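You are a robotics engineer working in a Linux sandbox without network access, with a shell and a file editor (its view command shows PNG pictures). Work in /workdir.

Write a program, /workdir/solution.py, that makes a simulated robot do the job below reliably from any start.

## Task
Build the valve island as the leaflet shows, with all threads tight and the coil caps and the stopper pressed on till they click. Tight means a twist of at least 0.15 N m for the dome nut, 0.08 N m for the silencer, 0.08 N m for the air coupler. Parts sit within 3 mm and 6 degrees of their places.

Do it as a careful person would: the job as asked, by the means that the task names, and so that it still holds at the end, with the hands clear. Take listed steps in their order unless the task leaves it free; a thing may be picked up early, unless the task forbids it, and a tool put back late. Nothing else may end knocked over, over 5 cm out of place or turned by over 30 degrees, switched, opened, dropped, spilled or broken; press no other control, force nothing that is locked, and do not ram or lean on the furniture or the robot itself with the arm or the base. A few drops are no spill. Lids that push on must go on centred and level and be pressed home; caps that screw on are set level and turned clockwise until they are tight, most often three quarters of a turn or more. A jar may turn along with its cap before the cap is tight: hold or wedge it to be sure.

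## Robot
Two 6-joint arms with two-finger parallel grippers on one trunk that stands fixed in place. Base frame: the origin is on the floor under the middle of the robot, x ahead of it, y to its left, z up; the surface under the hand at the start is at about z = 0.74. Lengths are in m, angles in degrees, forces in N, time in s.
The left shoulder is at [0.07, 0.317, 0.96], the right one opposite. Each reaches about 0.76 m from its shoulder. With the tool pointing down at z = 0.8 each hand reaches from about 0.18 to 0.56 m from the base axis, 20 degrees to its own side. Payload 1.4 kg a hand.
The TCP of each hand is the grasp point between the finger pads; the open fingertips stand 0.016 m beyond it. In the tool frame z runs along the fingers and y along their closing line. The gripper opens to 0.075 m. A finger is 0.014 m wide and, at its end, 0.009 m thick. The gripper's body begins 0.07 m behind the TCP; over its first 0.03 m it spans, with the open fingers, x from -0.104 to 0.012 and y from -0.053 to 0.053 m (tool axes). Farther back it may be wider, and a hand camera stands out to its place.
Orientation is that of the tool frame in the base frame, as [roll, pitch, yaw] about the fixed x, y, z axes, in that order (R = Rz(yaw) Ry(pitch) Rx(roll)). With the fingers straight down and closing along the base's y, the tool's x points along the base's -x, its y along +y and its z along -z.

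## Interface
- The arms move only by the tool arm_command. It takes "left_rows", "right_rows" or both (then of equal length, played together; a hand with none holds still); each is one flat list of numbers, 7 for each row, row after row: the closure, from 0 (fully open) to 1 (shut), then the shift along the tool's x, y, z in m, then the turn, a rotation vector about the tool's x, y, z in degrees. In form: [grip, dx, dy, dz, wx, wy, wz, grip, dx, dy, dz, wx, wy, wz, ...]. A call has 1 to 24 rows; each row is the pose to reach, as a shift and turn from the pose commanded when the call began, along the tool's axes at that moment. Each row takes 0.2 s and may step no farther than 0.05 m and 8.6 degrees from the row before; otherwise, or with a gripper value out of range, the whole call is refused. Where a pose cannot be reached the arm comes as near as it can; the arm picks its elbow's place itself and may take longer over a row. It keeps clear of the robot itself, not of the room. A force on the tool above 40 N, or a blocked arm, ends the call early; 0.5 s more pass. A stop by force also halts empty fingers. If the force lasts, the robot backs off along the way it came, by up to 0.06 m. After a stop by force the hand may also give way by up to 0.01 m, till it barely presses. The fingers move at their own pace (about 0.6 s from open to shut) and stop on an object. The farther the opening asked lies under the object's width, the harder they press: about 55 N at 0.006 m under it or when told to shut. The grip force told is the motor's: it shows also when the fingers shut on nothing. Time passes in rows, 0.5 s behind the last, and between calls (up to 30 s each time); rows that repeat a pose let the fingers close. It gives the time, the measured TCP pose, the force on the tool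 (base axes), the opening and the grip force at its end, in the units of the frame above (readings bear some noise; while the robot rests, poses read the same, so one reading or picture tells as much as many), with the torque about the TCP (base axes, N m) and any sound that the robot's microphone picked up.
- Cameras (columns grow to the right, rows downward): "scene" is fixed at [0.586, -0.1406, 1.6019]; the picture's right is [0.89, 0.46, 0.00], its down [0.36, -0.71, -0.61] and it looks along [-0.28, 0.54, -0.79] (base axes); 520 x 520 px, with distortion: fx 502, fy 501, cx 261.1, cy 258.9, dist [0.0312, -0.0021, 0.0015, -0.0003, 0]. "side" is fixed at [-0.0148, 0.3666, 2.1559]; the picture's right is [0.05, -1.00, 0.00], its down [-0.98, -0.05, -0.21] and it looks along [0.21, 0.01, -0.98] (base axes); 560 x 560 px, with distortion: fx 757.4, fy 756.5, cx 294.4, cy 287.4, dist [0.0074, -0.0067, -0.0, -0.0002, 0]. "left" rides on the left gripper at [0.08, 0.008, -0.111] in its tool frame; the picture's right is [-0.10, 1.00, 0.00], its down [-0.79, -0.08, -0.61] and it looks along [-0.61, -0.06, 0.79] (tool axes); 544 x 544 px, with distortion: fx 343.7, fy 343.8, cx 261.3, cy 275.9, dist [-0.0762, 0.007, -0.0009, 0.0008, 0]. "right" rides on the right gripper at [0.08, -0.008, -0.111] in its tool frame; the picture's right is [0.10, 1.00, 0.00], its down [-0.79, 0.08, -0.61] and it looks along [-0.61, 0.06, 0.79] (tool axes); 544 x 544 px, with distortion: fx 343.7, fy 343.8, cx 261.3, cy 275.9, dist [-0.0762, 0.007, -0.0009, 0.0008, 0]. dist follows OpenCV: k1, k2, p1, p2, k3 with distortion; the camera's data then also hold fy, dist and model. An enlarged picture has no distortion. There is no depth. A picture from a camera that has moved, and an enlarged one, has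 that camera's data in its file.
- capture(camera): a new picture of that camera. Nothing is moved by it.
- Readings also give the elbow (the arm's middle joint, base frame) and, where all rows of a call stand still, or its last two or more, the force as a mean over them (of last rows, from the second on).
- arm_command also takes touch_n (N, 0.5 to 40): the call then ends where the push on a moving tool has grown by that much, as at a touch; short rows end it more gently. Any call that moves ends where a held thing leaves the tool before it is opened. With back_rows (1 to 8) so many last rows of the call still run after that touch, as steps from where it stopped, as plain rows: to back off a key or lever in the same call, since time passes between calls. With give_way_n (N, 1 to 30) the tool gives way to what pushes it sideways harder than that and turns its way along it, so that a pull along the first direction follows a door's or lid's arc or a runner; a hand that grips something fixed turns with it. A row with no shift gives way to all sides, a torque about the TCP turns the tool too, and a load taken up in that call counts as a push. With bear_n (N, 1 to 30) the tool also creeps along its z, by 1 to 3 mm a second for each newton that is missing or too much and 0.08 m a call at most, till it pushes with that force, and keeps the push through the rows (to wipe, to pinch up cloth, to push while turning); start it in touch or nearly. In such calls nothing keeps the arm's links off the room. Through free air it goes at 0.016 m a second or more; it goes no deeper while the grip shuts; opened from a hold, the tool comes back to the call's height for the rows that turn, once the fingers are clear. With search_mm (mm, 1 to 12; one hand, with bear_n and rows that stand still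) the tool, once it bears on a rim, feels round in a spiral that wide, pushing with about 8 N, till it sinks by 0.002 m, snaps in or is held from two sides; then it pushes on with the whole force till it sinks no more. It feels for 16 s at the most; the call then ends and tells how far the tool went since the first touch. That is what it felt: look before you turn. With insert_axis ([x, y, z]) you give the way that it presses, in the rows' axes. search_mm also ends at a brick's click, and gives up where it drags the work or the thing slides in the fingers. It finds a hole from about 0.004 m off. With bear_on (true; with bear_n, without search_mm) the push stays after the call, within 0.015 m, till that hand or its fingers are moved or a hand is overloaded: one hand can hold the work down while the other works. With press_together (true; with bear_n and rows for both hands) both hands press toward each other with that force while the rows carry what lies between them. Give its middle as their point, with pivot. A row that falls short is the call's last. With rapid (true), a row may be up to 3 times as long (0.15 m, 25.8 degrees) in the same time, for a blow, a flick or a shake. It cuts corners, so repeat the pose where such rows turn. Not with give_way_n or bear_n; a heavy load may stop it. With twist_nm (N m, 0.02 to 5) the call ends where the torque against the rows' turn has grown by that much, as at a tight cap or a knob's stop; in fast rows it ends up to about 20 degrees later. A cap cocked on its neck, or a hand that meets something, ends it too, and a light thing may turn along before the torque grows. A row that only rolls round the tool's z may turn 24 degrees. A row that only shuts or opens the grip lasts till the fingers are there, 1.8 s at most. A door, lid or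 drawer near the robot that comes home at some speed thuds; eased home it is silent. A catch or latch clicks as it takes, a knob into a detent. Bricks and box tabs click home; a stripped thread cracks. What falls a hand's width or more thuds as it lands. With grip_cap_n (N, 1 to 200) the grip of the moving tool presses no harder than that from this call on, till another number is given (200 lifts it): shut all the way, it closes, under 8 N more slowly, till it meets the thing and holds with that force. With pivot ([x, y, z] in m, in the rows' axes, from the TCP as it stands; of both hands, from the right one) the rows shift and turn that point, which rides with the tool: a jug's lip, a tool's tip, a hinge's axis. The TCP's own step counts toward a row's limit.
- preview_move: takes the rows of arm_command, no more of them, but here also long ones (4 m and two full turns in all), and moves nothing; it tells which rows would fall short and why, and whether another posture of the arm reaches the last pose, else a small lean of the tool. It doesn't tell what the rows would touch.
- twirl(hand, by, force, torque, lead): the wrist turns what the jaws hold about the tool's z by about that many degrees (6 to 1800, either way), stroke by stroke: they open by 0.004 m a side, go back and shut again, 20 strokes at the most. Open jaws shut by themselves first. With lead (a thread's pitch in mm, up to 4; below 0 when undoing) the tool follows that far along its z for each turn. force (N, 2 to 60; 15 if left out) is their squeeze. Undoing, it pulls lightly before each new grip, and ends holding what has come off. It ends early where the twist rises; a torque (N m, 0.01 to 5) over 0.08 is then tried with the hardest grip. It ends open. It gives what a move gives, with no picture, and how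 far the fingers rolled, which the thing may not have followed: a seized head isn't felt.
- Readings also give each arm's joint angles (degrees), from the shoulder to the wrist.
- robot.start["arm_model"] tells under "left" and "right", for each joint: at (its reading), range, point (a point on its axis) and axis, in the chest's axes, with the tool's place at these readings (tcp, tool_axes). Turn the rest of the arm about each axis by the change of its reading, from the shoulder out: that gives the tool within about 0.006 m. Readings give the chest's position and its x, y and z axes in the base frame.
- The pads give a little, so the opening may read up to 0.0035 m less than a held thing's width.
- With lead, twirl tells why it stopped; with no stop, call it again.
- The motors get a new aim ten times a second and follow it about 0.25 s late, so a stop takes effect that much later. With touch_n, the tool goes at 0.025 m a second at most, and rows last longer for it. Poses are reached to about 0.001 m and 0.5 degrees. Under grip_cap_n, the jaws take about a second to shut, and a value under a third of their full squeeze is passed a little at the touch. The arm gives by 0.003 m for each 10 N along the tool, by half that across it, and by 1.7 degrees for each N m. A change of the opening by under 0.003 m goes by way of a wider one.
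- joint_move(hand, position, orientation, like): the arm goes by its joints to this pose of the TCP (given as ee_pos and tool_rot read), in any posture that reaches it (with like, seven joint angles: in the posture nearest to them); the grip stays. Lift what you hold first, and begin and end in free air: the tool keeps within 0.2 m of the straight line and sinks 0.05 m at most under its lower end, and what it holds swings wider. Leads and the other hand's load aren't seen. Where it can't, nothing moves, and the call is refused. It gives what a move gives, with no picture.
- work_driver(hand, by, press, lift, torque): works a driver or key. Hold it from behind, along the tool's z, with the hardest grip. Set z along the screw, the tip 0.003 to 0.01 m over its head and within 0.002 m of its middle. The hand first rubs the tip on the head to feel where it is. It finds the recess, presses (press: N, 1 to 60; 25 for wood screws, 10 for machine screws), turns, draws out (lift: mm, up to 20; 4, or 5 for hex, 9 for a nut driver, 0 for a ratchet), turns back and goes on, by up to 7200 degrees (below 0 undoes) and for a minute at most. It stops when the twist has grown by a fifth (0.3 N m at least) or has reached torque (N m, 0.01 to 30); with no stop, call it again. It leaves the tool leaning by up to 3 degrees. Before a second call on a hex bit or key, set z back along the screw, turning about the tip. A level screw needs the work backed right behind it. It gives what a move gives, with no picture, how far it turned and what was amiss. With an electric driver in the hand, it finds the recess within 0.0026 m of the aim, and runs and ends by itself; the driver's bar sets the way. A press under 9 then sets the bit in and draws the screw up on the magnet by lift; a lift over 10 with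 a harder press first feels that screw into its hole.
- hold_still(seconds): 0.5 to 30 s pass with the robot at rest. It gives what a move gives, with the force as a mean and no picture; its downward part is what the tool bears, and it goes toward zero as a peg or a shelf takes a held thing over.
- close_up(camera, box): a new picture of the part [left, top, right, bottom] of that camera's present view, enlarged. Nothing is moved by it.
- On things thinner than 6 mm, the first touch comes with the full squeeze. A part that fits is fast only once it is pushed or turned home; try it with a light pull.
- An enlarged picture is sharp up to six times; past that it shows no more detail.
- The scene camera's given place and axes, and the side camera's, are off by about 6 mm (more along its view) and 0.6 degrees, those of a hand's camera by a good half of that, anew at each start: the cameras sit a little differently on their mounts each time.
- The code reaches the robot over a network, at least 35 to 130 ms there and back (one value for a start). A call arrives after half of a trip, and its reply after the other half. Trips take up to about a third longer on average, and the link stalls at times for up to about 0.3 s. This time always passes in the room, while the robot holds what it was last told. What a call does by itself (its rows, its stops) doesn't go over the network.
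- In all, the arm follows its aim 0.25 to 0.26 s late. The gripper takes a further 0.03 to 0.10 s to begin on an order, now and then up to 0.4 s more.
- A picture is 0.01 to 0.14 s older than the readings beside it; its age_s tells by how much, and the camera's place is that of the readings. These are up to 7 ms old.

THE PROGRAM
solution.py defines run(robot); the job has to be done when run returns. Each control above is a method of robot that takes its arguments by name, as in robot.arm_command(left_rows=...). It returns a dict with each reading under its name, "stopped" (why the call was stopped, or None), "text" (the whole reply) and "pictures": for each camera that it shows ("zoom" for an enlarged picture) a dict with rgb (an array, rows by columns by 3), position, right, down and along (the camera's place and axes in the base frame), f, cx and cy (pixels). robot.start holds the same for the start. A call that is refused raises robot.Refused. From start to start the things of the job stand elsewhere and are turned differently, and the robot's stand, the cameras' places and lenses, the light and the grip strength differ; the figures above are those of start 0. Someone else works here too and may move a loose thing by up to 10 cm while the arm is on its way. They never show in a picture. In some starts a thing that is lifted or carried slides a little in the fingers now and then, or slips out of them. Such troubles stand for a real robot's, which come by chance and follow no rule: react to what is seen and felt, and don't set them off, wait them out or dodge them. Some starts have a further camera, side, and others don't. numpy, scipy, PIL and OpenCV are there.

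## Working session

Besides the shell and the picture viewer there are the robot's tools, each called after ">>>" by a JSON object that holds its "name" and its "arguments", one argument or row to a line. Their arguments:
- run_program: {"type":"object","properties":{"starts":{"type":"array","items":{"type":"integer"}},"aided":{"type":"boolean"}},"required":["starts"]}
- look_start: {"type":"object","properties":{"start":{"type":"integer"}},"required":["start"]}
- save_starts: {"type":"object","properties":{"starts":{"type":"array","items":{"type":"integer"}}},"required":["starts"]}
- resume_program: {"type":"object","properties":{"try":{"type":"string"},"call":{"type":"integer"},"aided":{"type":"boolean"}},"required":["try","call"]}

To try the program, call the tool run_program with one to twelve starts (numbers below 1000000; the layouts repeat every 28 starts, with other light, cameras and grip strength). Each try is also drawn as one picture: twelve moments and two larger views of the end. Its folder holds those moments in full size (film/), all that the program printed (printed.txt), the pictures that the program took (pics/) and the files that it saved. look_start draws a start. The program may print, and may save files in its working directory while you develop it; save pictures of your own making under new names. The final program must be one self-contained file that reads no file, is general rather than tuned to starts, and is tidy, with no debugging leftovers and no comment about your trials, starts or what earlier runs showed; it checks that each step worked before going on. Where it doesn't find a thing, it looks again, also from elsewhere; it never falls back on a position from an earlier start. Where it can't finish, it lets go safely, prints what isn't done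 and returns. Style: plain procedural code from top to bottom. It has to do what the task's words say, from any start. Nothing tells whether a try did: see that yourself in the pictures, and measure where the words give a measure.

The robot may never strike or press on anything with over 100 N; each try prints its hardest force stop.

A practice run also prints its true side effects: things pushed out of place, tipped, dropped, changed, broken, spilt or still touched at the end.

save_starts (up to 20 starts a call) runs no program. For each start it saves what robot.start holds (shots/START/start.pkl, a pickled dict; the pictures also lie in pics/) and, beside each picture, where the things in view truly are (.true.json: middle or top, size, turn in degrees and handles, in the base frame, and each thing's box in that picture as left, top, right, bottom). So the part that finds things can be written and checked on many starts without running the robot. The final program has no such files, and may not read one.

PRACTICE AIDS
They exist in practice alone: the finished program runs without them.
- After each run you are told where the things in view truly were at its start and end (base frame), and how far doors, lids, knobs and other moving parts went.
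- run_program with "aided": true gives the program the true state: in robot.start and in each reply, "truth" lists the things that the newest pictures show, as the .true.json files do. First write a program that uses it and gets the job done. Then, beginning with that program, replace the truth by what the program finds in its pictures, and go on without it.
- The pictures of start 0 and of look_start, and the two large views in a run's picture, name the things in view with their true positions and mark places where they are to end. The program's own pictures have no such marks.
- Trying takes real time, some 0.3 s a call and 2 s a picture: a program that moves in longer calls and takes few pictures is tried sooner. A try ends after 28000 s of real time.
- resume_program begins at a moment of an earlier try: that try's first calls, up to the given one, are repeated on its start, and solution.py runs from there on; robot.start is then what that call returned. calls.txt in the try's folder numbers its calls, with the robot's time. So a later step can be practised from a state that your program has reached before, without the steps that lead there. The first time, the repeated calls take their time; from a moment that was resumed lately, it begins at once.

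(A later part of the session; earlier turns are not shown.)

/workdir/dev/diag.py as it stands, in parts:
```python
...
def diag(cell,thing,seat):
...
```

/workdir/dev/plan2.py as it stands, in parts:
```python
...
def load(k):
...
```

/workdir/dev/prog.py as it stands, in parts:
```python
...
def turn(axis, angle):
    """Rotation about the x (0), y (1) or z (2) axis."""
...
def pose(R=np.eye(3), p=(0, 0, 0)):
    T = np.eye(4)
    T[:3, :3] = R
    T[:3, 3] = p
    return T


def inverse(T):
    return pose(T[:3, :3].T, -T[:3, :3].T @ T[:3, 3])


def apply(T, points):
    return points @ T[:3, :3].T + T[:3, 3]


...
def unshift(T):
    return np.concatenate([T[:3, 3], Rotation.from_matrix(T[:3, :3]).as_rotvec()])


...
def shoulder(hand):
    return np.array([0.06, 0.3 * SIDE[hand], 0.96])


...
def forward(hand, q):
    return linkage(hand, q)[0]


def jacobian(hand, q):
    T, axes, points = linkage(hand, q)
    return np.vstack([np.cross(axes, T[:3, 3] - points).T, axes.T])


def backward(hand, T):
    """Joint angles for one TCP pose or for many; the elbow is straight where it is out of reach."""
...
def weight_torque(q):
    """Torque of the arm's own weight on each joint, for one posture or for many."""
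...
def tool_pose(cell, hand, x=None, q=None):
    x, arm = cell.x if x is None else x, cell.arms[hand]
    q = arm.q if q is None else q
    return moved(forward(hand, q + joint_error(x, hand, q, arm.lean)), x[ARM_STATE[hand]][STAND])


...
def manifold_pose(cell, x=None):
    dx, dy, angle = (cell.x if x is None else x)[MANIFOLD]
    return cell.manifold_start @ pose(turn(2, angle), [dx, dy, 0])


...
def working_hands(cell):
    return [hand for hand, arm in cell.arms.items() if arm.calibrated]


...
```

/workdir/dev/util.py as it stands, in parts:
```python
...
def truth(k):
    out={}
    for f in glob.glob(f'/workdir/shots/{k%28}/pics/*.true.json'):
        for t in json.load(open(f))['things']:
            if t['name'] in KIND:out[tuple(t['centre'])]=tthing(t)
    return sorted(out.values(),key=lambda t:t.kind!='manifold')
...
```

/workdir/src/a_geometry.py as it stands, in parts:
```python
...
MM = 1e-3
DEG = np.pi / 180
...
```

View /workdir/dev/top.png

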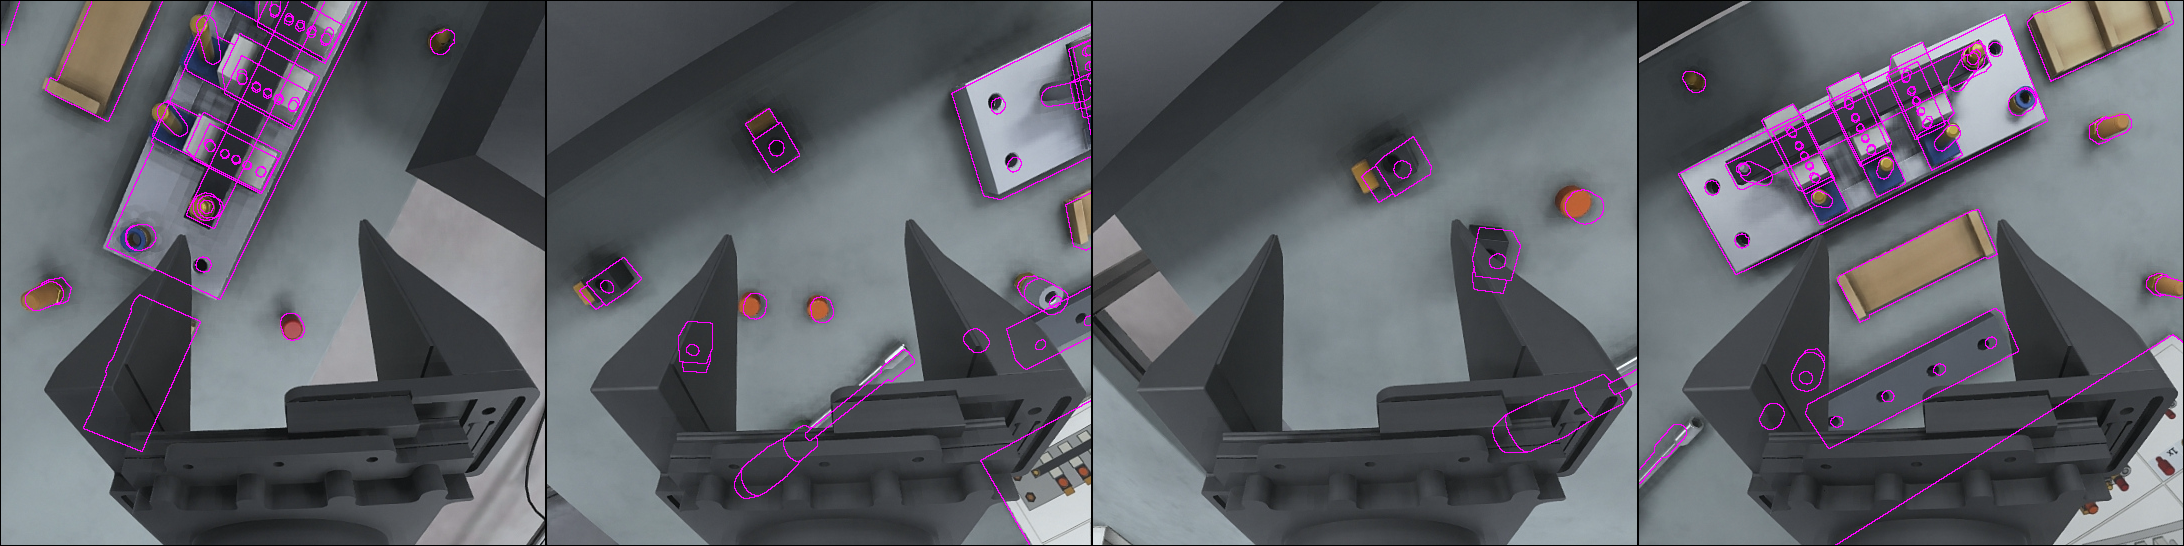

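```bash
cd /workdir; cat src/e_calibration.py; cat > dev/t.py <<'E'
from top import *
for f in sorted(glob.glob('/workdir/runs/0[23]*/ck00.pkl')):
    k=int(f.split('start')[1].split('/')[0])
    if int(f.split('/')[3][:3])<26:continue
    try:c=pickle.load(open(f,'rb'))['cell']
    except Exception as e:continue
    T=truth(k)[0].pose;M=c.things[0].pose;d=(M-T)[:3,3]*1000;a=(np.arctan2(M[1,0],M[0,0])-np.arctan2(T[1,0],T[0,0]))/DEG
    print(f.split('/')[3],k%28,T[:2,3]*1000,d[:2],'%.1f'%((a+90)%180-90),[h[0] for h in working_hands(c)])
E
OMP_NUM_THREADS=1 python dev/t.py
```

```text
# ---------------------------------------------------------------- where the arms and the work truly are
#
# One Kalman filter holds the errors of both arms and their cameras, the manifold's place,
# and the pose of the one part being handled (in the base frame, or in the tool's once it is held).

OFFSET, FLEX, SLACK, MOUNT, DRIFT, JITTER = (slice(k, k + 6) for k in range(0, 36, 6))
STAND = slice(36, 39)
ARM_STATE = {"left": slice(0, 39), "right": slice(39, 78)}
MANIFOLD, PART = slice(78, 81), slice(81, 87)
DRIFT_SIZE = np.array([0.08, 0.08, 0.1, 0.15, 0.15, 0.15]) * DEG
JITTER_SIZE = 0.045 * DEG
ARM_DOUBT = np.r_[np.full(6, 2.2 * DEG), np.array([0.01, 0.1, 0.15, 0.6, 0.6, 0.01]) * DEG, np.full(6, 0.05 * DEG),
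                  np.full(3, 2.5 * MM), np.full(3, 0.35 * DEG), DRIFT_SIZE, np.full(6, JITTER_SIZE), np.array([1, 1, 2.5]) * MM]
ARM_USUAL = np.r_[np.zeros(12), np.array([0.1, 0.08, 0.05, 0.05, 0.08, 0.08]) * DEG, np.zeros(21)]


def camera_mount(hand):
    """The camera's nominal pose in the tool frame."""
    side = SIDE[hand]
    R = np.array([[-0.0974 * side, -0.7869, -0.6094], [0.9952, -0.077 * side, -0.0597 * side], [0, -0.6123, 0.7906]])
    u, _, vt = np.linalg.svd(R)
    return pose(u @ vt, [0.0804, 0.0078 * side, -0.1114])


def joint_error(x, hand, q, lean):
    """True joint angles less those read; lean tells which way each joint last turned."""
    own = x[ARM_STATE[hand]]
    return own[OFFSET] + own[FLEX] * weight_torque(q) - own[SLACK] * lean + own[DRIFT] + own[JITTER]


def tool_pose(cell, hand, x=None, q=None):
    x, arm = cell.x if x is None else x, cell.arms[hand]
    q = arm.q if q is None else q
    return moved(forward(hand, q + joint_error(x, hand, q, arm.lean)), x[ARM_STATE[hand]][STAND])


def camera_in_tool(cell, hand, x=None):
    return cell.arms[hand].mount @ shift((cell.x if x is None else x)[ARM_STATE[hand]][MOUNT])


def camera_pose(cell, hand, x=None):
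    return tool_pose(cell, hand, x) @ camera_in_tool(cell, hand, x)


def manifold_pose(cell, x=None):
    dx, dy, angle = (cell.x if x is None else x)[MANIFOLD]
    return cell.manifold_start @ pose(turn(2, angle), [dx, dy, 0])


def part_pose(cell, x=None):
    x = cell.x if x is None else x
    T = cell.part_start @ shift(x[PART])
    return T if cell.holder is None else tool_pose(cell, cell.holder, x) @ T


def joints_for(cell, hand, T, lean=0.0):
    """The joint readings at which the tool truly stands at T (one pose or many); out of reach, the elbow is past its limit."""
    T = T.copy()
    T[..., :3, 3] -= cell.x[ARM_STATE[hand]][STAND]
    true = backward(hand, T)
    x = cell.x.copy()
    x[ARM_STATE[hand]][JITTER] = 0
    q = true - joint_error(x, hand, true, lean)
    q = true - joint_error(x, hand, q, lean)
    return np.where(true[..., 2:3] > 14 * DEG, q, bent(q, LOWEST[2] - DEG))


def restart(cell, where, covariance):
    cell.x[where] = 0
    cell.P[where, :] = cell.P[:, where] = 0
    cell.P[where, where] = covariance


def set_manifold(cell, T, doubt):
    cell.manifold_start = pose(turn(2, np.arctan2(T[1, 0], T[0, 0])), [T[0, 3], T[1, 3], TABLE])
    restart(cell, MANIFOLD, np.diag([doubt, doubt, doubt / 0.15]) ** 2)


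def loosen_manifold(cell, doubt):
    cell.P[MANIFOLD, MANIFOLD] += np.diag([doubt, doubt, doubt / 0.1]) ** 2


def set_part(cell, T, doubt):
    """Starts to follow a part that is not held; doubt is given along and about the base axes."""
    to_own = np.kron(np.eye(2), T[:3, :3].T)
    cell.part_start, cell.holder = T, None
    restart(cell, PART, to_own @ np.diag(doubt) ** 2 @ to_own.T)


def reframe_part(cell, holder):
    """Hands the followed part over to a hand's frame, or back to the base frame."""
    def in_new_frame(x):
        return part_pose(cell, x) if holder is None else inverse(tool_pose(cell, holder, x)) @ part_pose(cell, x)
    start = in_new_frame(cell.x)
    change = np.eye(len(cell.x))
    change[PART] = slope(lambda x: unshift(inverse(start) @ in_new_frame(x)), cell.x)
    cell.P = change @ cell.P @ change.T
    cell.part_start, cell.holder = start, holder
    cell.x[PART] = 0


def loosen_part(cell, frame, doubt):
    """Admits that the part may have moved by about doubt along and about the axes of a frame, given in the base frame."""
    own = inverse(part_pose(cell)) @ frame
    A = slope(lambda x: unshift(own @ shift(x) @ inverse(own)), np.zeros(6)) * doubt
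    cell.P[PART, PART] += A @ A.T


def age_calibration(cell, hand, travel):
    """After a move the errors that belong to one posture fade, and new ones come."""
    first = ARM_STATE[hand].start
    for where, keep, size in ((DRIFT, np.exp(-travel / (50 * DEG)), DRIFT_SIZE), (JITTER, np.exp(-travel / (0.3 * DEG)), np.full(6, JITTER_SIZE))):
        k = np.arange(where.start, where.stop) + first
        cell.x[k] *= keep
        cell.P[k, :] *= keep
        cell.P[:, k] *= keep
        cell.P[k, k] += size ** 2 * (1 - keep ** 2)


def learn(cell, misfit, H, pull=0.0, limit=np.inf):
    """Corrects the filter so that misfit(x) comes near zero, weighted by H, unless that strains it beyond limit."""
    x = cell.x
    for attempt in range(2):
        A = slope(misfit, x)
        gain = np.linalg.inv(np.eye(len(H)) + H @ A @ cell.P @ A.T)
        gap = misfit(x) + A @ (cell.x - x)
        x = cell.x + cell.P @ A.T @ gain @ (pull - H @ gap)
    strain = gap @ gain @ H @ gap
    if strain < limit:
        P = cell.P - cell.P @ A.T @ gain @ H @ A @ cell.P
        cell.x, cell.P = x, (P + P.T) / 2
    return strain


def doubt_of(cell, place):
    """Covariance of a pose that depends on the filter's state, in that pose's own frame."""
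    back = inverse(place(cell.x))
    A = slope(lambda x: unshift(back @ place(x)), cell.x)
    return A @ cell.P @ A.T


def learn_fit(cell, place, fit, limit=np.inf):
    """Takes in an edge fit; place(x) is the pose in the camera's frame that the filter expects."""
    middle = fit.edges.points.mean(0)
    size = np.sqrt((norm(fit.edges.points - middle) ** 2).mean())
    ray = middle - inverse(fit.pose)[:3, 3]
    floor = np.diag(np.r_[np.full(3, 0.1 * MM), np.full(3, 0.15 * MM / size + 0.05 * DEG)]) ** 2
    floor[:3, :3] += np.outer(ray, ray) * (0.1 * MM / size) ** 2
    about = slope(lambda x: unshift(pose(p=middle) @ shift(x) @ pose(p=-middle)), np.zeros(6))
    soften = np.linalg.inv(np.eye(6) + fit.H @ about @ floor @ about.T)
    back = inverse(fit.pose)
    return learn(cell, lambda x: unshift(back @ place(x)), soften @ fit.H, soften @ fit.pull, limit)
029_start31 3 [ 408. -215.] [5.84 6.32] 0.8 ['l', 'r']
029_start35 7 [356. 414.] [ 4.84 -6.95] -1.0 ['l']
029_start39 11 [451. -77.] [-16.48 -15.25] -2.7 ['l', 'r']
029_start43 15 [340. 327.] [-12.74   9.18] 2.6 ['l', 'r']
029_start44 16 [355. 350.] [-11.69   6.41] 1.3 ['l']
029_start52 24 [361. 357.] [-17.94   9.79] 1.8 ['l']
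030_start29 1 [463. -36.] [-4.93  2.23] -0.1 ['l', 'r']
030_start32 4 [467. -50.] [3.8  5.92] 0.9 ['l', 'r']
030_start33 5 [428.  67.] [ 3.77 -3.95] -0.9 ['l', 'r']
030_start34 6 [412.  27.] [0.27 9.57] 0.8 ['l', 'r']
030_start37 9 [468.  72.] [-4.59  1.28] 0.6 ['l', 'r']
030_start41 13 [411. -53.] [0.47 5.81] 0.6 ['l', 'r']
030_start47 19 [467. -56.] [11.56  5.57] 1.1 ['l', 'r']
030_start50 22 [484. -66.] [-8.01 -3.89] -0.9 ['l', 'r']
030_start59 3 [ 408. -215.] [4.8  8.31] 1.0 ['l', 'r']
030_start67 11 [451. -77.] [-17.01 -15.32] -2.5 ['l', 'r']
032_start56 0 [270. 422.] [-14.32   3.07] 0.2 ['l']
032_start58 2 [249. 293.] [ 0.93 -0.96] 0.5 ['l', 'r']
032_start66 10 [400. -66.] [14.43 -0.27] -0.5 ['l', 'r']
032_start68 12 [ 305. -200.] [-3.87 -1.18] 0.2 ['l', 'r']
032_start70 14 [465. -46.] [0.04 6.07] 0.3 ['l', 'r']
032_start73 17 [428.  74.] [-0.62 -0.03] 0.2 ['l', 'r']
032_start74 18 [322. 408.] [6.86 6.83] 1.5 ['l']
032_start77 21 [ 407. -182.] [-5.19  0.7 ] -0.3 ['l', 'r']
032_start79 23 [413. -53.] [ 1.92 -0.53] 0.5 ['l', 'r']
032_start81 25 [480.  58.] [0.53 5.38] 0.5 ['l', 'r']
032_start82 26 [463. 102.] [ 0.45 -4.55] -0.9 ['l', 'r']
```

```bash
cd /workdir; cat > dev/t.py <<'E'
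from top import *
for r in ('032_start56','032_start66','029_start39','030_start67','029_start52','030_start47','032_start73'):
    k=int(r.split('start')[1]);T=truth(k)[0].pose;print(r)
    for n in range(1,22):
        d=pickle.load(open(f'/workdir/runs/{r}/m/{n:03d}.pkl','rb'));c=d['cell']
        if d['name'] not in('work','fingers'):break
        if d['name']=='work':
            h=d['view'].hand;M=manifold_pose(c);last=(n,h,(M-T)[:2,3]*1000,np.sqrt(np.diag(c.P[MANIFOLD,MANIFOLD]))/[MM,MM,DEG],c.arms[h].q/DEG)
            if n==2 or 1 and r in('032_start56','029_start39'):print(*last)
    print(*last)
    for h in working_hands(c):
        x=c.x[ARM_STATE[h]];print('  ',h,'off',x[OFFSET]/DEG,'flex',x[FLEX]/DEG,'mount',x[MOUNT][:3]/MM,x[MOUNT][3:]/DEG,'stand',x[STAND]/MM)
E
OMP_NUM_THREADS=1 python dev/t.py; sed -n 60,170p src/a_geometry.py
```

```text
032_start56
2 left [-12.3    1.73] [7.   7.   2.67] [ 29.3   3.7 110.9  74.2  -5.1  -2.5]
4 left [-11.27   2.35] [5.3  5.29 1.92] [ -2.    5.9 115.7  67.9  22.   96.9]
6 left [-11.82   4.6 ] [4.52 3.53 1.38] [ 65.    7.4 112.1  69.8 -19.6  66.6]
7 left [-14.33   3.05] [4.3  2.99 1.25] [ -7.9  -3.6 144.6  30.7  29.2 -69.8]
8 left [-14.45   3.06] [4.22 2.95 1.24] [ 33.   -5.9 136.6  39.6 -14.5 -94.4]
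9 left [-14.37   3.17] [4.21 2.94 1.24] [ 60.1  19.7 100.7  73.9 -26.7 -99. ]
9 left [-14.37   3.17] [4.21 2.94 1.24] [ 60.1  19.7 100.7  73.9 -26.7 -99. ]
   left off [-0.7  -0.12  0.56  2.34  2.07 -0.96] flex [ 0.    0.04  0.05  0.14 -0.48  0.  ] mount [-3.51  2.39 -0.14] [-0.25 -0.25 -0.17] stand [ 0.04 -0.03  0.16]
032_start66
2 left [ -5.98 -10.75] [7.   7.   2.67] [-55.3  47.3  48.1  77.2   4.3  -7.5]
18 right [13.95 -0.69] [1.37 1.64 0.24] [ 51.7   1.6 119.6  45.4 -22.2 -88. ]
   left off [-0.27 -0.2  -0.3  -3.2   0.63 -4.36] flex [ 0.    0.03 -0.   -0.02 -0.08  0.  ] mount [1.9  0.12 5.92] [-0.12  0.08  0.09] stand [-0.06 -0.12  0.48]
   right off [-0.4  -0.49  0.51 -2.79 -1.17 -5.71] flex [ 0.    0.04 -0.06  0.07 -0.17  0.  ] mount [0.41 2.84 2.  ] [-0.22  0.19  0.16] stand [-0.36 -0.09  0.53]
029_start39
2 left [ 3.81 -6.77] [7.   7.   2.67] [-46.4  43.   50.7  73.4   3.4  -2.7]
4 left [ 1.74 -3.5 ] [3.71 6.47 1.61] [-37.8  15.2 108.9  28.2 -16.1 -62.9]
6 left [ 1.62 -2.41] [2.95 6.43 1.03] [-58.3  39.   79.1  49.   24.5 -97. ]
7 left [ 0.86 -2.25] [2.65 6.43 0.79] [-26.4  31.9  98.6  26.8 -25.3  97.3]
8 left [ 0.88 -2.32] [2.18 6.42 0.74] [-24.1  69.6  41.1  65.2 -33.4  71.5]
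9 left [-1.52 -0.38] [1.6  6.42 0.71] [-52.8  35.   86.1  45.3  19.6 104.9]
11 right [-1.36 -0.27] [1.56 6.41 0.7 ] [29.2 35.4 61.9 78.3  2.4 -3.3]
13 right [-1.36 -0.27] [1.56 6.41 0.7 ] [31.1 43.  52.8 78.2 -3.6 -7. ]
15 right [-10.2   -8.57] [1.54 3.7  0.44] [  19.3   -6.   132.3   23.3   14.3 -107.3]
16 right [-13.21 -11.75] [1.46 2.8  0.36] [ 51.7   9.6 123.5  22.5 -23.7  87.3]
17 right [-15.63 -14.12] [1.41 2.1  0.27] [ 13.5  19.1 104.9  44.6  28.9 107.3]
18 right [-16.2  -14.69] [1.36 1.93 0.25] [ 20.2  50.2  52.9  75.5  26.2 108.1]
19 right [-16.2  -14.69] [1.36 1.93 0.25] [ 56.2  41.6  76.4  57.  -29.4  55.9]
20 right [-16.38 -15.31] [1.33 1.83 0.24] [  54.9   11.   106.4   43.9  -31.2 -109.2]
20 right [-16.38 -15.31] [1.33 1.83 0.24] [  54.9   11.   106.4   43.9  -31.2 -109.2]
   left off [-3.08 -0.24  0.99 -0.95  2.08 -1.39] flex [ 0.   -0.01  0.02 -0.1  -0.01  0.  ] mount [-0.47 -2.04 -2.67] [-0.11  0.09  0.1 ] stand [-0.13 -0.08 -0.59]
   right off [-2.57  0.58  0.55  6.51 -0.37  4.08] flex [ 0.   -0.04  0.   -0.45 -0.78  0.  ] mount [ 0.38 -3.3   2.33] [-0.01  0.19 -0.02] stand [ 0.54  0.25 -3.52]
030_start67
2 left [3.47 6.1 ] [7.   7.   2.67] [-45.8  40.   55.3  70.1   3.7  -2.3]
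18 right [-17.   -15.39] [1.6  1.76 0.27] [ 50.1  25.   88.   53.2 -26.4 -86.7]
   left off [-3.32 -0.57  1.09 -0.97  2.49 -0.84] flex [ 0.    0.04  0.01 -0.16 -0.21  0.  ] mount [1.7  1.11 8.13] [-0.32 -0.57  0.08] stand [-0.31  0.19 -0.62]
   right off [-2.56  0.65  0.24  6.75 -0.32  3.97] flex [ 0.   -0.04  0.01 -0.1  -0.67  0.  ] mount [-0.39 -1.54 -1.21] [ 0.13 -0.02  0.17] stand [ 0.72  0.25 -3.86]
029_start52
2 right [-17.48  17.57] [7.   7.   2.67] [ 59.8  56.5  37.   56.3   8.  -29.9]
11 left [-17.73   9.68] [2.77 1.59 0.6 ] [ -1.8  33.1  88.7  72.6  22.4 107.3]
   left off [ 1.8  -0.91  1.4   2.49 -0.05 -0.45] flex [ 0.    0.01 -0.03  0.52 -0.83  0.  ] mount [ 2.08 -1.16 -3.66] [0.02 0.13 0.01] stand [ 0.01  0.06 -1.6 ]
030_start47
2 left [  8.94 -12.28] [7.   7.   2.67] [-43.9  44.7  47.1  74.3   3.9  -2.4]
18 right [11.37  5.67] [2.12 1.39 0.26] [  8.9  34.8  94.3  45.2  31.8 -70.3]
   left off [ 0.56  0.57 -0.71 -0.63  2.24  1.57] flex [ 0.    0.   -0.    0.5  -0.35  0.  ] mount [-3.63 -3.94  4.61] [ 0.11 -0.15  0.18] stand [ 0.26 -0.59  0.51]
   right off [ 0.72 -0.54 -0.17 -3.12 -0.7  -0.75] flex [ 0.    0.05 -0.04  0.14  0.07  0.  ] mount [-1.   -1.68  5.57] [-0.09  0.12  0.1 ] stand [-0.31  0.23  0.48]
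032_start73
2 right [-6.7  -0.59] [7.   7.   2.67] [42.3 33.7 66.1 66.4  4.3 -1.1]
18 left [-0.75 -0.15] [1.76 1.86 0.3 ] [-12.5  45.   77.6  65.3 -23.2  77.8]
   left off [-0.01 -0.09 -0.2   0.08  0.8  -0.22] flex [ 0.    0.01  0.04  0.42 -0.4   0.  ] mount [ 0.26 -2.34 -3.17] [-0.12  0.03  0.06] stand [-0.06 -0.79 -0.68]
   right off [ 0.08 -0.81  0.76 -0.44 -0.86  3.14] flex [ 0.    0.1  -0.07  0.17 -0.29  0.  ] mount [2.01 0.95 2.28] [ 0.21  0.2  -0.09] stand [-0.07  0.78  0.82]
    return pose(T[:3, :3], T[:3, 3] + step)


def spun(T, angle, centre=None):
    """T turned about the vertical through centre."""
    centre = T[:3, 3] if centre is None else centre
    R = turn(2, angle)
    return pose(R @ T[:3, :3], centre + R @ (T[:3, 3] - centre))


def norm(v):
    return np.sqrt((np.asarray(v) ** 2).sum(-1))


def slope(function, x, columns=None):
    """Jacobian of a function by finite differences."""
    base = function(x)
    J = np.zeros((len(base), len(x)))
    for k in range(len(x)) if columns is None else columns:
        step = x.copy()
        step[k] += 1e-5
        J[:, k] = (function(step) - base) / 1e-5
    return J


def spread_about(T, centre, doubt):
    """The covariance, in a pose's own frame, of shifts along the base axes and turns about them through centre."""
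    own = inverse(T) @ pose(p=centre)
    A = slope(lambda x: unshift(own @ shift(x) @ inverse(own)), np.zeros(6)) * doubt
    return A @ A.T


# ---------------------------------------------------------------- the arms

SIDE = {"left": 1, "right": -1}
LOWEST = np.array([-125, -80, 21, -84, -84, -118]) * DEG
HIGHEST = np.array([125, 115, 170, 84, 84, 118]) * DEG
STIFFNESS = np.array([80.0, 80, 80, 10, 10, 10])
FINGERS_DOWN = np.diag([-1.0, 1, -1])
UPPER_ARM = 0.264
FOREARM = np.array([0.245, 0, 0.06])
WRIST = 0.0741
WRIST_TO_TCP = np.array([-0.044, 0, -0.1662])
FULL_OPENING = 0.075
STRETCHED = 45 * DEG


def shoulder(hand):
    return np.array([0.06, 0.3 * SIDE[hand], 0.96])


def linkage(hand, q):
    """The TCP's pose, and each joint's axis and a point on it."""
    heading = turn(2, q[0])
    upper = heading @ turn(1, q[1])
    fore = upper @ turn(1, q[2] - np.pi / 2)
    pitch = fore @ turn(1, q[3] - np.pi / 2)
    roll = pitch @ turn(0, q[4]) @ turn(2, q[5])
    p0 = shoulder(hand)
    p1 = p0 + heading[:, 0] * 0.02
    p2 = p1 + upper[:, 2] * UPPER_ARM
    p3 = p2 + fore @ FOREARM
    p4 = p3 - pitch[:, 2] * WRIST
    axes = np.array([UP, heading[:, 1], heading[:, 1], heading[:, 1], pitch[:, 0], roll[:, 2]])
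    return pose(roll @ FINGERS_DOWN, p4 + roll @ WRIST_TO_TCP), axes, np.array([p0, p1, p2, p3, p4, p4])


def forward(hand, q):
    return linkage(hand, q)[0]


def jacobian(hand, q):
    T, axes, points = linkage(hand, q)
    return np.vstack([np.cross(axes, T[:3, 3] - points).T, axes.T])


def backward(hand, T):
    """Joint angles for one TCP pose or for many; the elbow is straight where it is out of reach."""
    R = T[..., :3, :3] @ FINGERS_DOWN
    wrist = T[..., :3, 3] - R @ WRIST_TO_TCP - shoulder(hand)
    heading = np.arctan2(wrist[..., 1], wrist[..., 0])
    c, s = np.cos(heading)[..., None], np.sin(heading)[..., None]
    ahead, across = c * R[..., 0, :] + s * R[..., 1, :], c * R[..., 1, :] - s * R[..., 0, :]
    pitch = np.arctan2(ahead[..., 2], R[..., 2, 2])
    out = np.hypot(wrist[..., 0], wrist[..., 1]) - 0.02 + WRIST * np.sin(pitch)
    up = wrist[..., 2] + WRIST * np.cos(pitch)
    fore = norm(FOREARM)
    bend = np.arccos(np.clip((out ** 2 + up ** 2 - UPPER_ARM ** 2 - fore ** 2) / (2 * UPPER_ARM * fore), -1, 1))
    lift = np.arctan2(out, up) - np.arctan2(fore * np.sin(bend), UPPER_ARM + fore * np.cos(bend))
    elbow = bend + np.arctan2(FOREARM[2], FOREARM[0])
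    return np.stack([heading, lift, elbow, pitch + np.pi - lift - elbow,
                     -np.arcsin(np.clip(across[..., 2], -1, 1)), np.arctan2(across[..., 0], across[..., 1])], -1)


def bent(q, elbow):
    """Postures with the elbow at another angle, and the hand drawn in or out accordingly."""
    return q + (elbow - q[..., 2:3]) * np.array([0, -0.49, 1, -0.51, 0, 0])


def weight_torque(q):
    """Torque of the arm's own weight on each joint, for one posture or for many."""
    lift, fore, pitch = q[..., 1], q[..., 1] + q[..., 2] - np.pi / 2, q[..., 1] + q[..., 2] + q[..., 3] - np.pi
    wrist = 0.147 * np.cos(pitch) - np.sin(pitch) * (1.02 + 0.55 * np.cos(q[..., 4]))
    elbow = wrist + 20.6 * (FOREARM[0] * np.cos(fore) + FOREARM[2] * np.sin(fore))
    return np.stack([0 * lift, elbow + 8.16 * np.sin(lift), elbow, wrist,
                     -0.55 * np.sin(q[..., 4]) * np.cos(pitch), 0 * lift], -1)


def joints_read(reply, hand):
    q, side = np.array(reply[hand + "_joint angles"]) * DEG, SIDE[hand]
    return np.array([-side * q[0], q[1], q[3], q[4], side * (q[5] - np.pi / 2), side * q[6]])
```

```bash
cd /workdir; cat > dev/t.py <<'E'
from top import *
for r in ('032_start56','032_start66','029_start39','030_start47'):
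    k=int(r.split('start')[1]);T=truth(k)[0].pose;print(r)
    D=[]
    for n in range(1,24):
        d=pickle.load(open(f'/workdir/runs/{r}/m/{n:03d}.pkl','rb'))
        if d['name'] not in('work','fingers'):break
        D.append(d)
    fin=d['cell'];M=manifold_pose(fin)
    if M[:3,0]@T[:3,0]<0:T=T@pose(turn(2,np.pi))
    fix=T@inverse(M)
    for d in D:
        if d['name']!='work':continue
        h=d['view'].hand;arm=d['cell'].arms[h]
        if h not in working_hands(fin):continue
        fin.arms[h].lean=arm.lean;true=fix@tool_pose(fin,h,q=arm.q);read=forward(h,arm.q)
        e=unshift(true@inverse(read))
        print(h[0],np.round(arm.q/DEG),'dp',np.round((true-read)[:3,3]/MM,1),'dR',np.round(e[3:]/DEG,1),'dq',np.round((backward(h,true)-arm.q)/DEG,1))
E
OMP_NUM_THREADS=1 python dev/t.py
```

```text
032_start56
l [ 29.   4. 111.  74.  -5.  -2.] dp [ 0.8 -5.   1.1] dR [ 0.3  3.5 -2.1] dq [-2.6  2.4 -1.9  2.4  1.8  0.9]
l [ -2.   6. 116.  68.  22.  97.] dp [0.3 0.9 0.3] dR [ 2.   3.3 -2.1] dq [-1.1  3.  -2.7  2.9  2.  -0.6]
l [ 65.   7. 112.  70. -20.  67.] dp [  6.1 -16.   -3.7] dR [-1.8  2.9 -2.2] dq [-3.8  0.7  0.   1.6  1.5  1.9]
l [ -8.  -4. 145.  31.  29. -70.] dp [3.5 0.9 2.1] dR [ 2.7  3.2 -1.4] dq [-0.9  3.1 -2.3  2.4  2.2 -0.8]
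l [ 33.  -6. 137.  40. -15. -94.] dp [ 0.3 -9.1 -5.7] dR [ 0.1  3.8 -1.6] dq [-3.3  2.4 -1.2  1.7  2.3  1.4]
l [ 60.  20. 101.  74. -27. -99.] dp [  6.  -14.5  -2. ] dR [-1.6  2.9 -2.4] dq [-3.3  0.9 -0.4  1.7  1.4  1.5]
032_start66
l [-55.  47.  48.  77.   4.  -7.] dp [ -2.8 -11.1   1.3] dR [-1.9 -2.8 -3.7] dq [-1.6 -2.5  4.1 -4.9  0.9 -2.3]
l [-40.  11. 121.  25. -15. -73.] dp [ -1.9 -11.4   8.2] dR [-1.1 -5.  -3.3] dq [-2.4 -2.4  2.6 -4.2  1.8 -1.9]
l [-32.  38.  72.  61. -21. -96.] dp [ -1.1 -10.4   4.8] dR [-1.5 -5.  -3.7] dq [-1.5 -3.4  5.3 -6.   1.  -2.6]
l [-31.  29.  95.  37. -19.  99.] dp [-8.2 -6.6  4. ] dR [-0.8 -5.1 -3.6] dq [-1.6 -2.8  4.  -5.1  1.2 -2.8]
l [-58.  40.  71.  59.  24. 107.] dp [ -8.4 -10.4   4.2] dR [-0.6 -2.  -3.4] dq [-1.7 -1.3  1.9 -3.   1.1 -2.1]
l [-30.  63.  46.  75. -25.  96.] dp [-8.3 -5.6 -0.6] dR [-2.1 -4.8 -3.7] dq [-1.2 -5.1  9.7 -8.6  0.7 -2.8]
r [32. 25. 77. 74.  3. -2.] dp [-3.3  3.6 -0.1] dR [ 0.8 -2.5 -5.7] dq [ 0.6 -3.1  4.2 -3.9 -1.3 -6.3]
r [ 29.  -4. 134.  20.   3.  42.] dp [-6.9  1.6  4.4] dR [ 2.9 -1.2 -5.3] dq [ 1.  -3.1  2.6 -2.2 -1.6 -6.4]
r [ 10.  21.  95.  65.  32. 108.] dp [-6.  -4.6 -0. ] dR [-1.1 -0.  -4.7] dq [ 0.1 -3.   3.8 -3.6 -1.2 -5.6]
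r [ 58.  29. 108.  42. -29.  71.] dp [-9.2  0.1  2. ] dR [ 4.2 -3.7 -5. ] dq [ 1.5 -1.8  2.5 -2.7 -1.2 -7.3]
r [ 16.  26. 118.  21.  27. -90.] dp [ 0.9 -2.3  2.8] dR [ 0.4 -0.1 -5.2] dq [ 0.1 -2.5  3.7 -3.9 -1.2 -5.7]
r [ 52.   2. 120.  45. -22. -88.] dp [-0.6  6.4  5.3] dR [ 4.1 -2.9 -5.4] dq [ 1.6 -2.3  2.1 -1.9 -1.6 -7.5]
029_start39
l [-46.  43.  51.  73.   3.  -3.] dp [ 2. -0. -2.] dR [ 1.4 -1.8 -1.1] dq [-0.7 -0.1  0.7 -0.9  2.1 -0.9]
l [-38.  15. 109.  28. -16. -63.] dp [-0.2  0.  -3.2] dR [ 1.6 -1.9 -0.6] dq [-1.  -0.1  1.  -1.2  2.4 -0.8]
l [-58.  39.  79.  49.  25. -97.] dp [-0.1 -1.2  1.5] dR [ 1.4 -1.7 -1. ] dq [-0.6  0.1  0.5 -0.7  2.1 -0.9]
l [-26.  32.  99.  27. -25.  97.] dp [-2.8 -0.7 -5.9] dR [ 1.8 -1.9 -0.9] dq [-0.9 -0.4  1.2 -1.3  2.3 -1. ]
l [-24.  70.  41.  65. -33.  72.] dp [-3.2 -2.  -7. ] dR [ 1.6 -1.8 -1.5] dq [-0.9 -0.6  1.6 -1.5  2.2 -0.9]
l [-53.  35.  86.  45.  20. 105.] dp [-0.9  0.5 -1.8] dR [ 1.6 -1.7 -1.2] dq [-0.8 -0.   0.6 -0.7  2.1 -1. ]
r [29. 35. 62. 78.  2. -3.] dp [  4.  -19.9  -2. ] dR [-3.8  5.8  4.1] dq [ -1.9   7.2 -10.4  10.4  -0.5   6.1]
r [31. 43. 53. 78. -4. -7.] dp [  4.3 -20.6  -2.3] dR [-4.2  6.   4.1] dq [ -1.9   8.8 -14.1  12.2  -0.4   6. ]
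r [  19.   -6.  132.   23.   14. -107.] dp [  1.3  -9.4 -23.3] dR [-4.   5.1  3.7] dq [-1.9  6.6 -4.4  5.5  0.5  6.2]
r [ 52.  10. 124.  22. -24.  87.] dp [ 14.4 -19.9 -13.9] dR [-7.9  4.   3.2] dq [-4.   3.5 -2.4  4.2  0.8  8.1]
r [ 14.  19. 105.  45.  29. 107.] dp [  0.6  -6.2 -12.1] dR [-1.9  4.8  3.7] dq [-1.   5.9 -6.7  8.5 -0.1  5.4]
r [ 20.  50.  53.  76.  26. 108.] dp [  2.  -10.6  -7. ] dR [-1.8  4.9  3.6] dq [ -1.3  11.2 -19.3  15.8  -0.3   5.4]
r [ 56.  42.  76.  57. -29.  56.] dp [ 16.8 -22.2  -3.9] dR [-8.1  4.7  3.6] dq [-3.   3.4 -4.1  6.2 -0.6  7.6]
r [  55.   11.  106.   44.  -31. -109.] dp [  9.  -26.1 -18.4] dR [-8.5  4.2  3.5] dq [-3.6  3.2 -1.9  3.7  0.3  8.5]
030_start47
l [-44.  45.  47.  74.   4.  -2.] dp [-0.5  0.3  0. ] dR [ 0.7 -1.7  1.7] dq [-0.6 -1.1  2.1 -1.5  2.2  1.8]
l [-38.  18. 108.  26. -11. -58.] dp [-1.3  0.8  0.3] dR [ 1.  -0.8  1.8] dq [-0.9 -0.3  0.4 -0.4  2.4  1.8]
l [-41.  26.  95.  41.  -0. 101.] dp [ 1.8  0.6 -0.3] dR [ 0.8 -1.5  1.6] dq [-0.6 -0.5  0.7 -0.7  2.2  1.7]
l [-20.  53.  58.  61. -34.  70.] dp [-1.3 -1.1 -5.2] dR [ 2.  -0.5  0.9] dq [-0.7 -0.9  1.9 -1.6  2.2  1.6]
l [-50.  55.  54.  67.  25. 105.] dp [ 1.4 -0.5  1.1] dR [ 0.3 -2.5  1. ] dq [-0.7 -0.9  1.8 -1.5  2.3  1.7]
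l [-41.  42.  63.  58.  -5.  69.] dp [-0.6 -1.2 -2.5] dR [ 1.1 -1.3  1.5] dq [-0.9 -0.6  1.3 -1.1  2.3  1.8]
r [29. 40. 54. 80.  1.  2.] dp [-2.5  6.7  1.4] dR [ 1.2 -3.3 -1.1] dq [ 1.1 -4.1  6.3 -5.7 -0.8 -2.1]
r [ 37.   1. 124.  30. -13. -62.] dp [-1.9  7.9  8.9] dR [ 2.  -3.2 -1.4] dq [ 2.  -2.6  1.8 -2.2 -1.8 -3. ]
r [ 15.  16. 110.  41.  23. 101.] dp [-1.8  2.3  6.9] dR [ 0.3 -3.3 -1.2] dq [ 0.9 -3.5  3.8 -4.4 -1.2 -2.1]
r [ 47.  36.  94.  45. -27.  91.] dp [-5.3  7.3  4.9] dR [ 2.4 -3.  -1.2] dq [ 1.5 -1.7  2.2 -3.  -0.9 -2.9]
r [ 20.  49.  63.  68.  31. 108.] dp [-0.7  1.6  3.2] dR [ 0.3 -3.2 -1.2] dq [ 0.5 -4.2  7.  -6.8 -0.9 -2. ]
r [  9.  35.  94.  45.  32. -70.] dp [-2.2  1.3  2.1] dR [-0.2 -3.3 -1. ] dq [ 0.5 -3.4  4.9 -5.5 -0.9 -1.6]
```

```bash
cd /workdir; cat > dev/t.py <<'E'
from top import *
X=[];Y=[];seen=set()
for f in sorted(glob.glob('/workdir/runs/0[23]*/ck00.pkl')):
    k=int(f.split('start')[1].split('/')[0])
    if int(f.split('/')[3][:3])<20:continue
    try:c=pickle.load(open(f,'rb'))['cell'];M=manifold_pose(c)
    except Exception as e:continue
    if len(c.x)!=87:continue
    T=truth(k)[0].pose
    if M[:3,0]@T[:3,0]<0:T=T@pose(turn(2,np.pi))
    fix=T@inverse(M);yaw=np.arctan2(fix[1,0],fix[0,0])
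    for h in working_hands(c):
        x=c.x[ARM_STATE[h]];qh=np.array([0,20,90,70,0,0])*DEG;off=x[OFFSET]+x[FLEX]*weight_torque(qh)*0;off=off+[yaw,0,0,0,0,0]
        s=apply(fix,shoulder(h)+x[STAND])-shoulder(h)
        X.append(off/DEG);Y.append(s/MM);print(f.split('/')[3],k%28,h[0],np.round(off/DEG,1),np.round(s/MM,1))
X=np.array(X);Y=np.array(Y);print('sd off',X.std(0),X.mean(0),'sd stand',Y.std(0))
A=np.c_[X,np.ones(len(X))];co=np.linalg.lstsq(A,Y,rcond=None)[0];print(co.T,(Y-A@co).std(0))
for qh in ([0,20,90,70,0,0],[0,0,106,74,0,0]):print(-jacobian('left',np.array(qh)*DEG)[:3]*DEG/MM)
E
OMP_NUM_THREADS=1 python dev/t.py | tail -n 70
```

```text
029_start31 3 l [ 0.6  0.8 -0.4  2.4  1.6  1.6] [ 1.3 -1.7 -0.4]
029_start31 3 r [-1.  -0.9  0.2 -2.6  2.8  0.9] [-7.3 -1.3  1.5]
029_start35 7 l [-1.  -0.4  0.7 -0.5  0.5 -2. ] [-2.7  1.6  0.2]
029_start39 11 l [-0.4 -0.2  1.  -0.9  2.1 -1.4] [-1.5 -2.7 -0.6]
029_start39 11 r [ 0.1  0.6  0.6  6.5 -0.4  4.1] [27.1 -1.7 -3.5]
029_start43 15 l [ 0.5 -0.7  0.6  2.4 -1.6  0.9] [11.7  2.9 -1.9]
029_start43 15 r [-1.   0.3  0.4 -0.8 -0.5 -2.2] [-15.9   3.7  -0.4]
029_start44 16 l [-0.5 -0.2  0.3  1.9  0.9 -1.2] [10.4 -0.2 -1.2]
029_start52 24 l [ 0.  -0.9  1.4  2.5 -0.1 -0.5] [16.  -1.  -1.6]
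030_start29 1 l [0.3 0.1 0.2 1.5 1.1 1. ] [ 4.3 -3.3 -0.1]
030_start29 1 r [ 0.1 -0.4  0.2  0.9  0.3 -1.8] [ 5.6 -3.  -0.9]
030_start32 4 l [ 0.  -0.4  0.4  0.4  0.5  2.1] [ 2.1  0.3 -0.3]
030_start32 4 r [-0.7 -0.5 -0.2 -1.6  1.2  0.1] [-8.2  0.8 -3. ]
030_start33 5 l [ 0.2 -0.6  0.2 -2.1  0.3  0.9] [-7.6 -1.5  0.6]
030_start33 5 r [-0.7 -0.   0.9  0.2  1.  -2.3] [ 2.  -1.8  0.5]
030_start34 6 l [ 0.3 -1.3  0.9  0.1  1.  -2. ] [ 3.3 -5.3 -1.1]
030_start34 6 r [ 0.  -0.   0.1 -1.6 -0.9 -4.4] [-4.9 -4.   0.4]
030_start37 9 l [ 0.2  0.2  0.   1.6 -0.4 -1.9] [ 6.9  1.9 -0.9]
030_start37 9 r [-0.2  0.   0.4 -0.  -0.8  1.6] [0.8 3.4 1.3]
030_start41 13 l [-0.1 -0.7  0.9  0.5  1.6 -1.6] [ 3.1 -2.9 -1.9]
030_start41 13 r [ 0.7 -1.   0.7 -2.  -0.8  1. ] [-3.3 -2.   0.3]
030_start47 19 l [-0.6  0.6 -0.7 -0.6  2.2  1.6] [-4.2  2.1  0.5]
030_start47 19 r [-0.4 -0.5 -0.2 -3.1 -0.7 -0.8] [-16.8   3.1   0.5]
030_start50 22 l [0.  0.7 0.  1.3 2.2 0.3] [ 2.4 -3.4 -0.1]
030_start50 22 r [ 0.8  1.8 -0.4  2.5 -1.3  4.8] [11.8 -1.2 -0. ]
030_start59 3 l [0.4 1.1 0.3 2.1 1.6 1.9] [ 4.4 -2.3 -0.1]
030_start59 3 r [-0.9 -1.2  0.8 -2.5  2.7  1.2] [-6.7 -2.3  0.9]
030_start67 11 l [-0.8 -0.6  1.1 -1.   2.5 -0.8] [-0.3 -1.5 -0.6]
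030_start67 11 r [-0.   0.7  0.2  6.8 -0.3  4. ] [27.3 -0.8 -3.9]
032_start56 0 l [-0.9 -0.1  0.6  2.3  2.1 -1. ] [13.9 -2.3  0.2]
032_start58 2 l [ 0.1  0.1  0.6 -1.2 -1.5 -0.2] [-1.1  2.8  1.8]
032_start58 2 r [-0.2  0.5  0.1 -0.3 -0.9  1.3] [-6.   2.6  0.1]
032_start66 10 l [ 0.3 -0.2 -0.3 -3.2  0.6 -4.4] [-18.   -3.3   0.5]
032_start66 10 r [ 0.1 -0.5  0.5 -2.8 -1.2 -5.7] [-12.5  -3.2   0.5]
032_start68 12 l [ 0.4  1.1 -0.   1.4 -0.4 -1.9] [5.9 1.7 0. ]
032_start68 12 r [ 0.1 -0.2 -0.3  0.7 -0.9  0.6] [ 3.4  2.5 -1.2]
032_start70 14 l [ 0.5 -0.2  0.5  0.5  0.1 -2.8] [ 2.2 -4.2 -0.3]
032_start70 14 r [ 0.2 -0.5  0.  -0.6 -0.2 -2.4] [-1.5 -3.3 -0. ]
032_start73 17 l [-0.2 -0.1 -0.2  0.1  0.8 -0.2] [ 1.5  0.7 -0.7]
032_start73 17 r [-0.2 -0.8  0.8 -0.4 -0.9  3.1] [-0.9  2.3  0.8]
032_start74 18 l [ 0.4 -0.6  0.6 -2.7 -0.7  2. ] [-9.9  0.4  0. ]
032_start77 21 l [ 1.4  1.2  0.2  2.7 -0.5  0.9] [ 3.  -2.5  0.5]
032_start77 21 r [-0.2 -0.3  0.6  1.   1.3  2.8] [ 5.9 -1.9 -1.9]
032_start79 23 l [-0.9  0.4 -0.1 -0.4  1.6 -1.8] [1.2 3.  0.3]
032_start79 23 r [-0.3 -0.1  0.2 -0.6 -0.7  4.4] [-4.   4.3 -1.1]
032_start81 25 l [ 0.3  0.2 -0.   0.9  0.8 -0.9] [ 1.6 -2.8 -0.5]
032_start81 25 r [-0.3 -0.1 -0.1 -0.9  0.4  2.2] [-3.7 -0.9  1.3]
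032_start82 26 l [ 1.  -0.   0.  -0.3 -1.1  0.3] [-3.7 -1.8 -0.1]
032_start82 26 r [-0.4 -0.1  0.6  1.4  0.8 -0.3] [ 6.1 -2.2 -0.2]
sd off [0.54 0.64 0.44 2.08 1.2  2.26] [-0.06 -0.08  0.3   0.24  0.37  0.02] sd stand [9.08 2.46 1.16]
[[-0.16 -2.72  1.58  4.42  0.13  0.13 -0.91]
 [-3.32  0.66 -0.83 -0.18 -1.41  0.37  0.02]
 [ 0.15  1.06  0.65 -0.53  0.04  0.01 -0.31]] [2.8  1.49 0.79]
[[ 0.    0.34  4.67  4.19  0.    0.  ]
 [-5.53 -0.   -0.    0.   -2.9   0.77]
 [-0.    5.18  3.61 -0.77 -0.   -0.  ]]
[[-0.   -0.24  4.37  4.19  0.    0.  ]
 [-3.98 -0.   -0.    0.   -2.9   0.77]
 [-0.    3.63  3.63 -0.77 -0.   -0.  ]]
```

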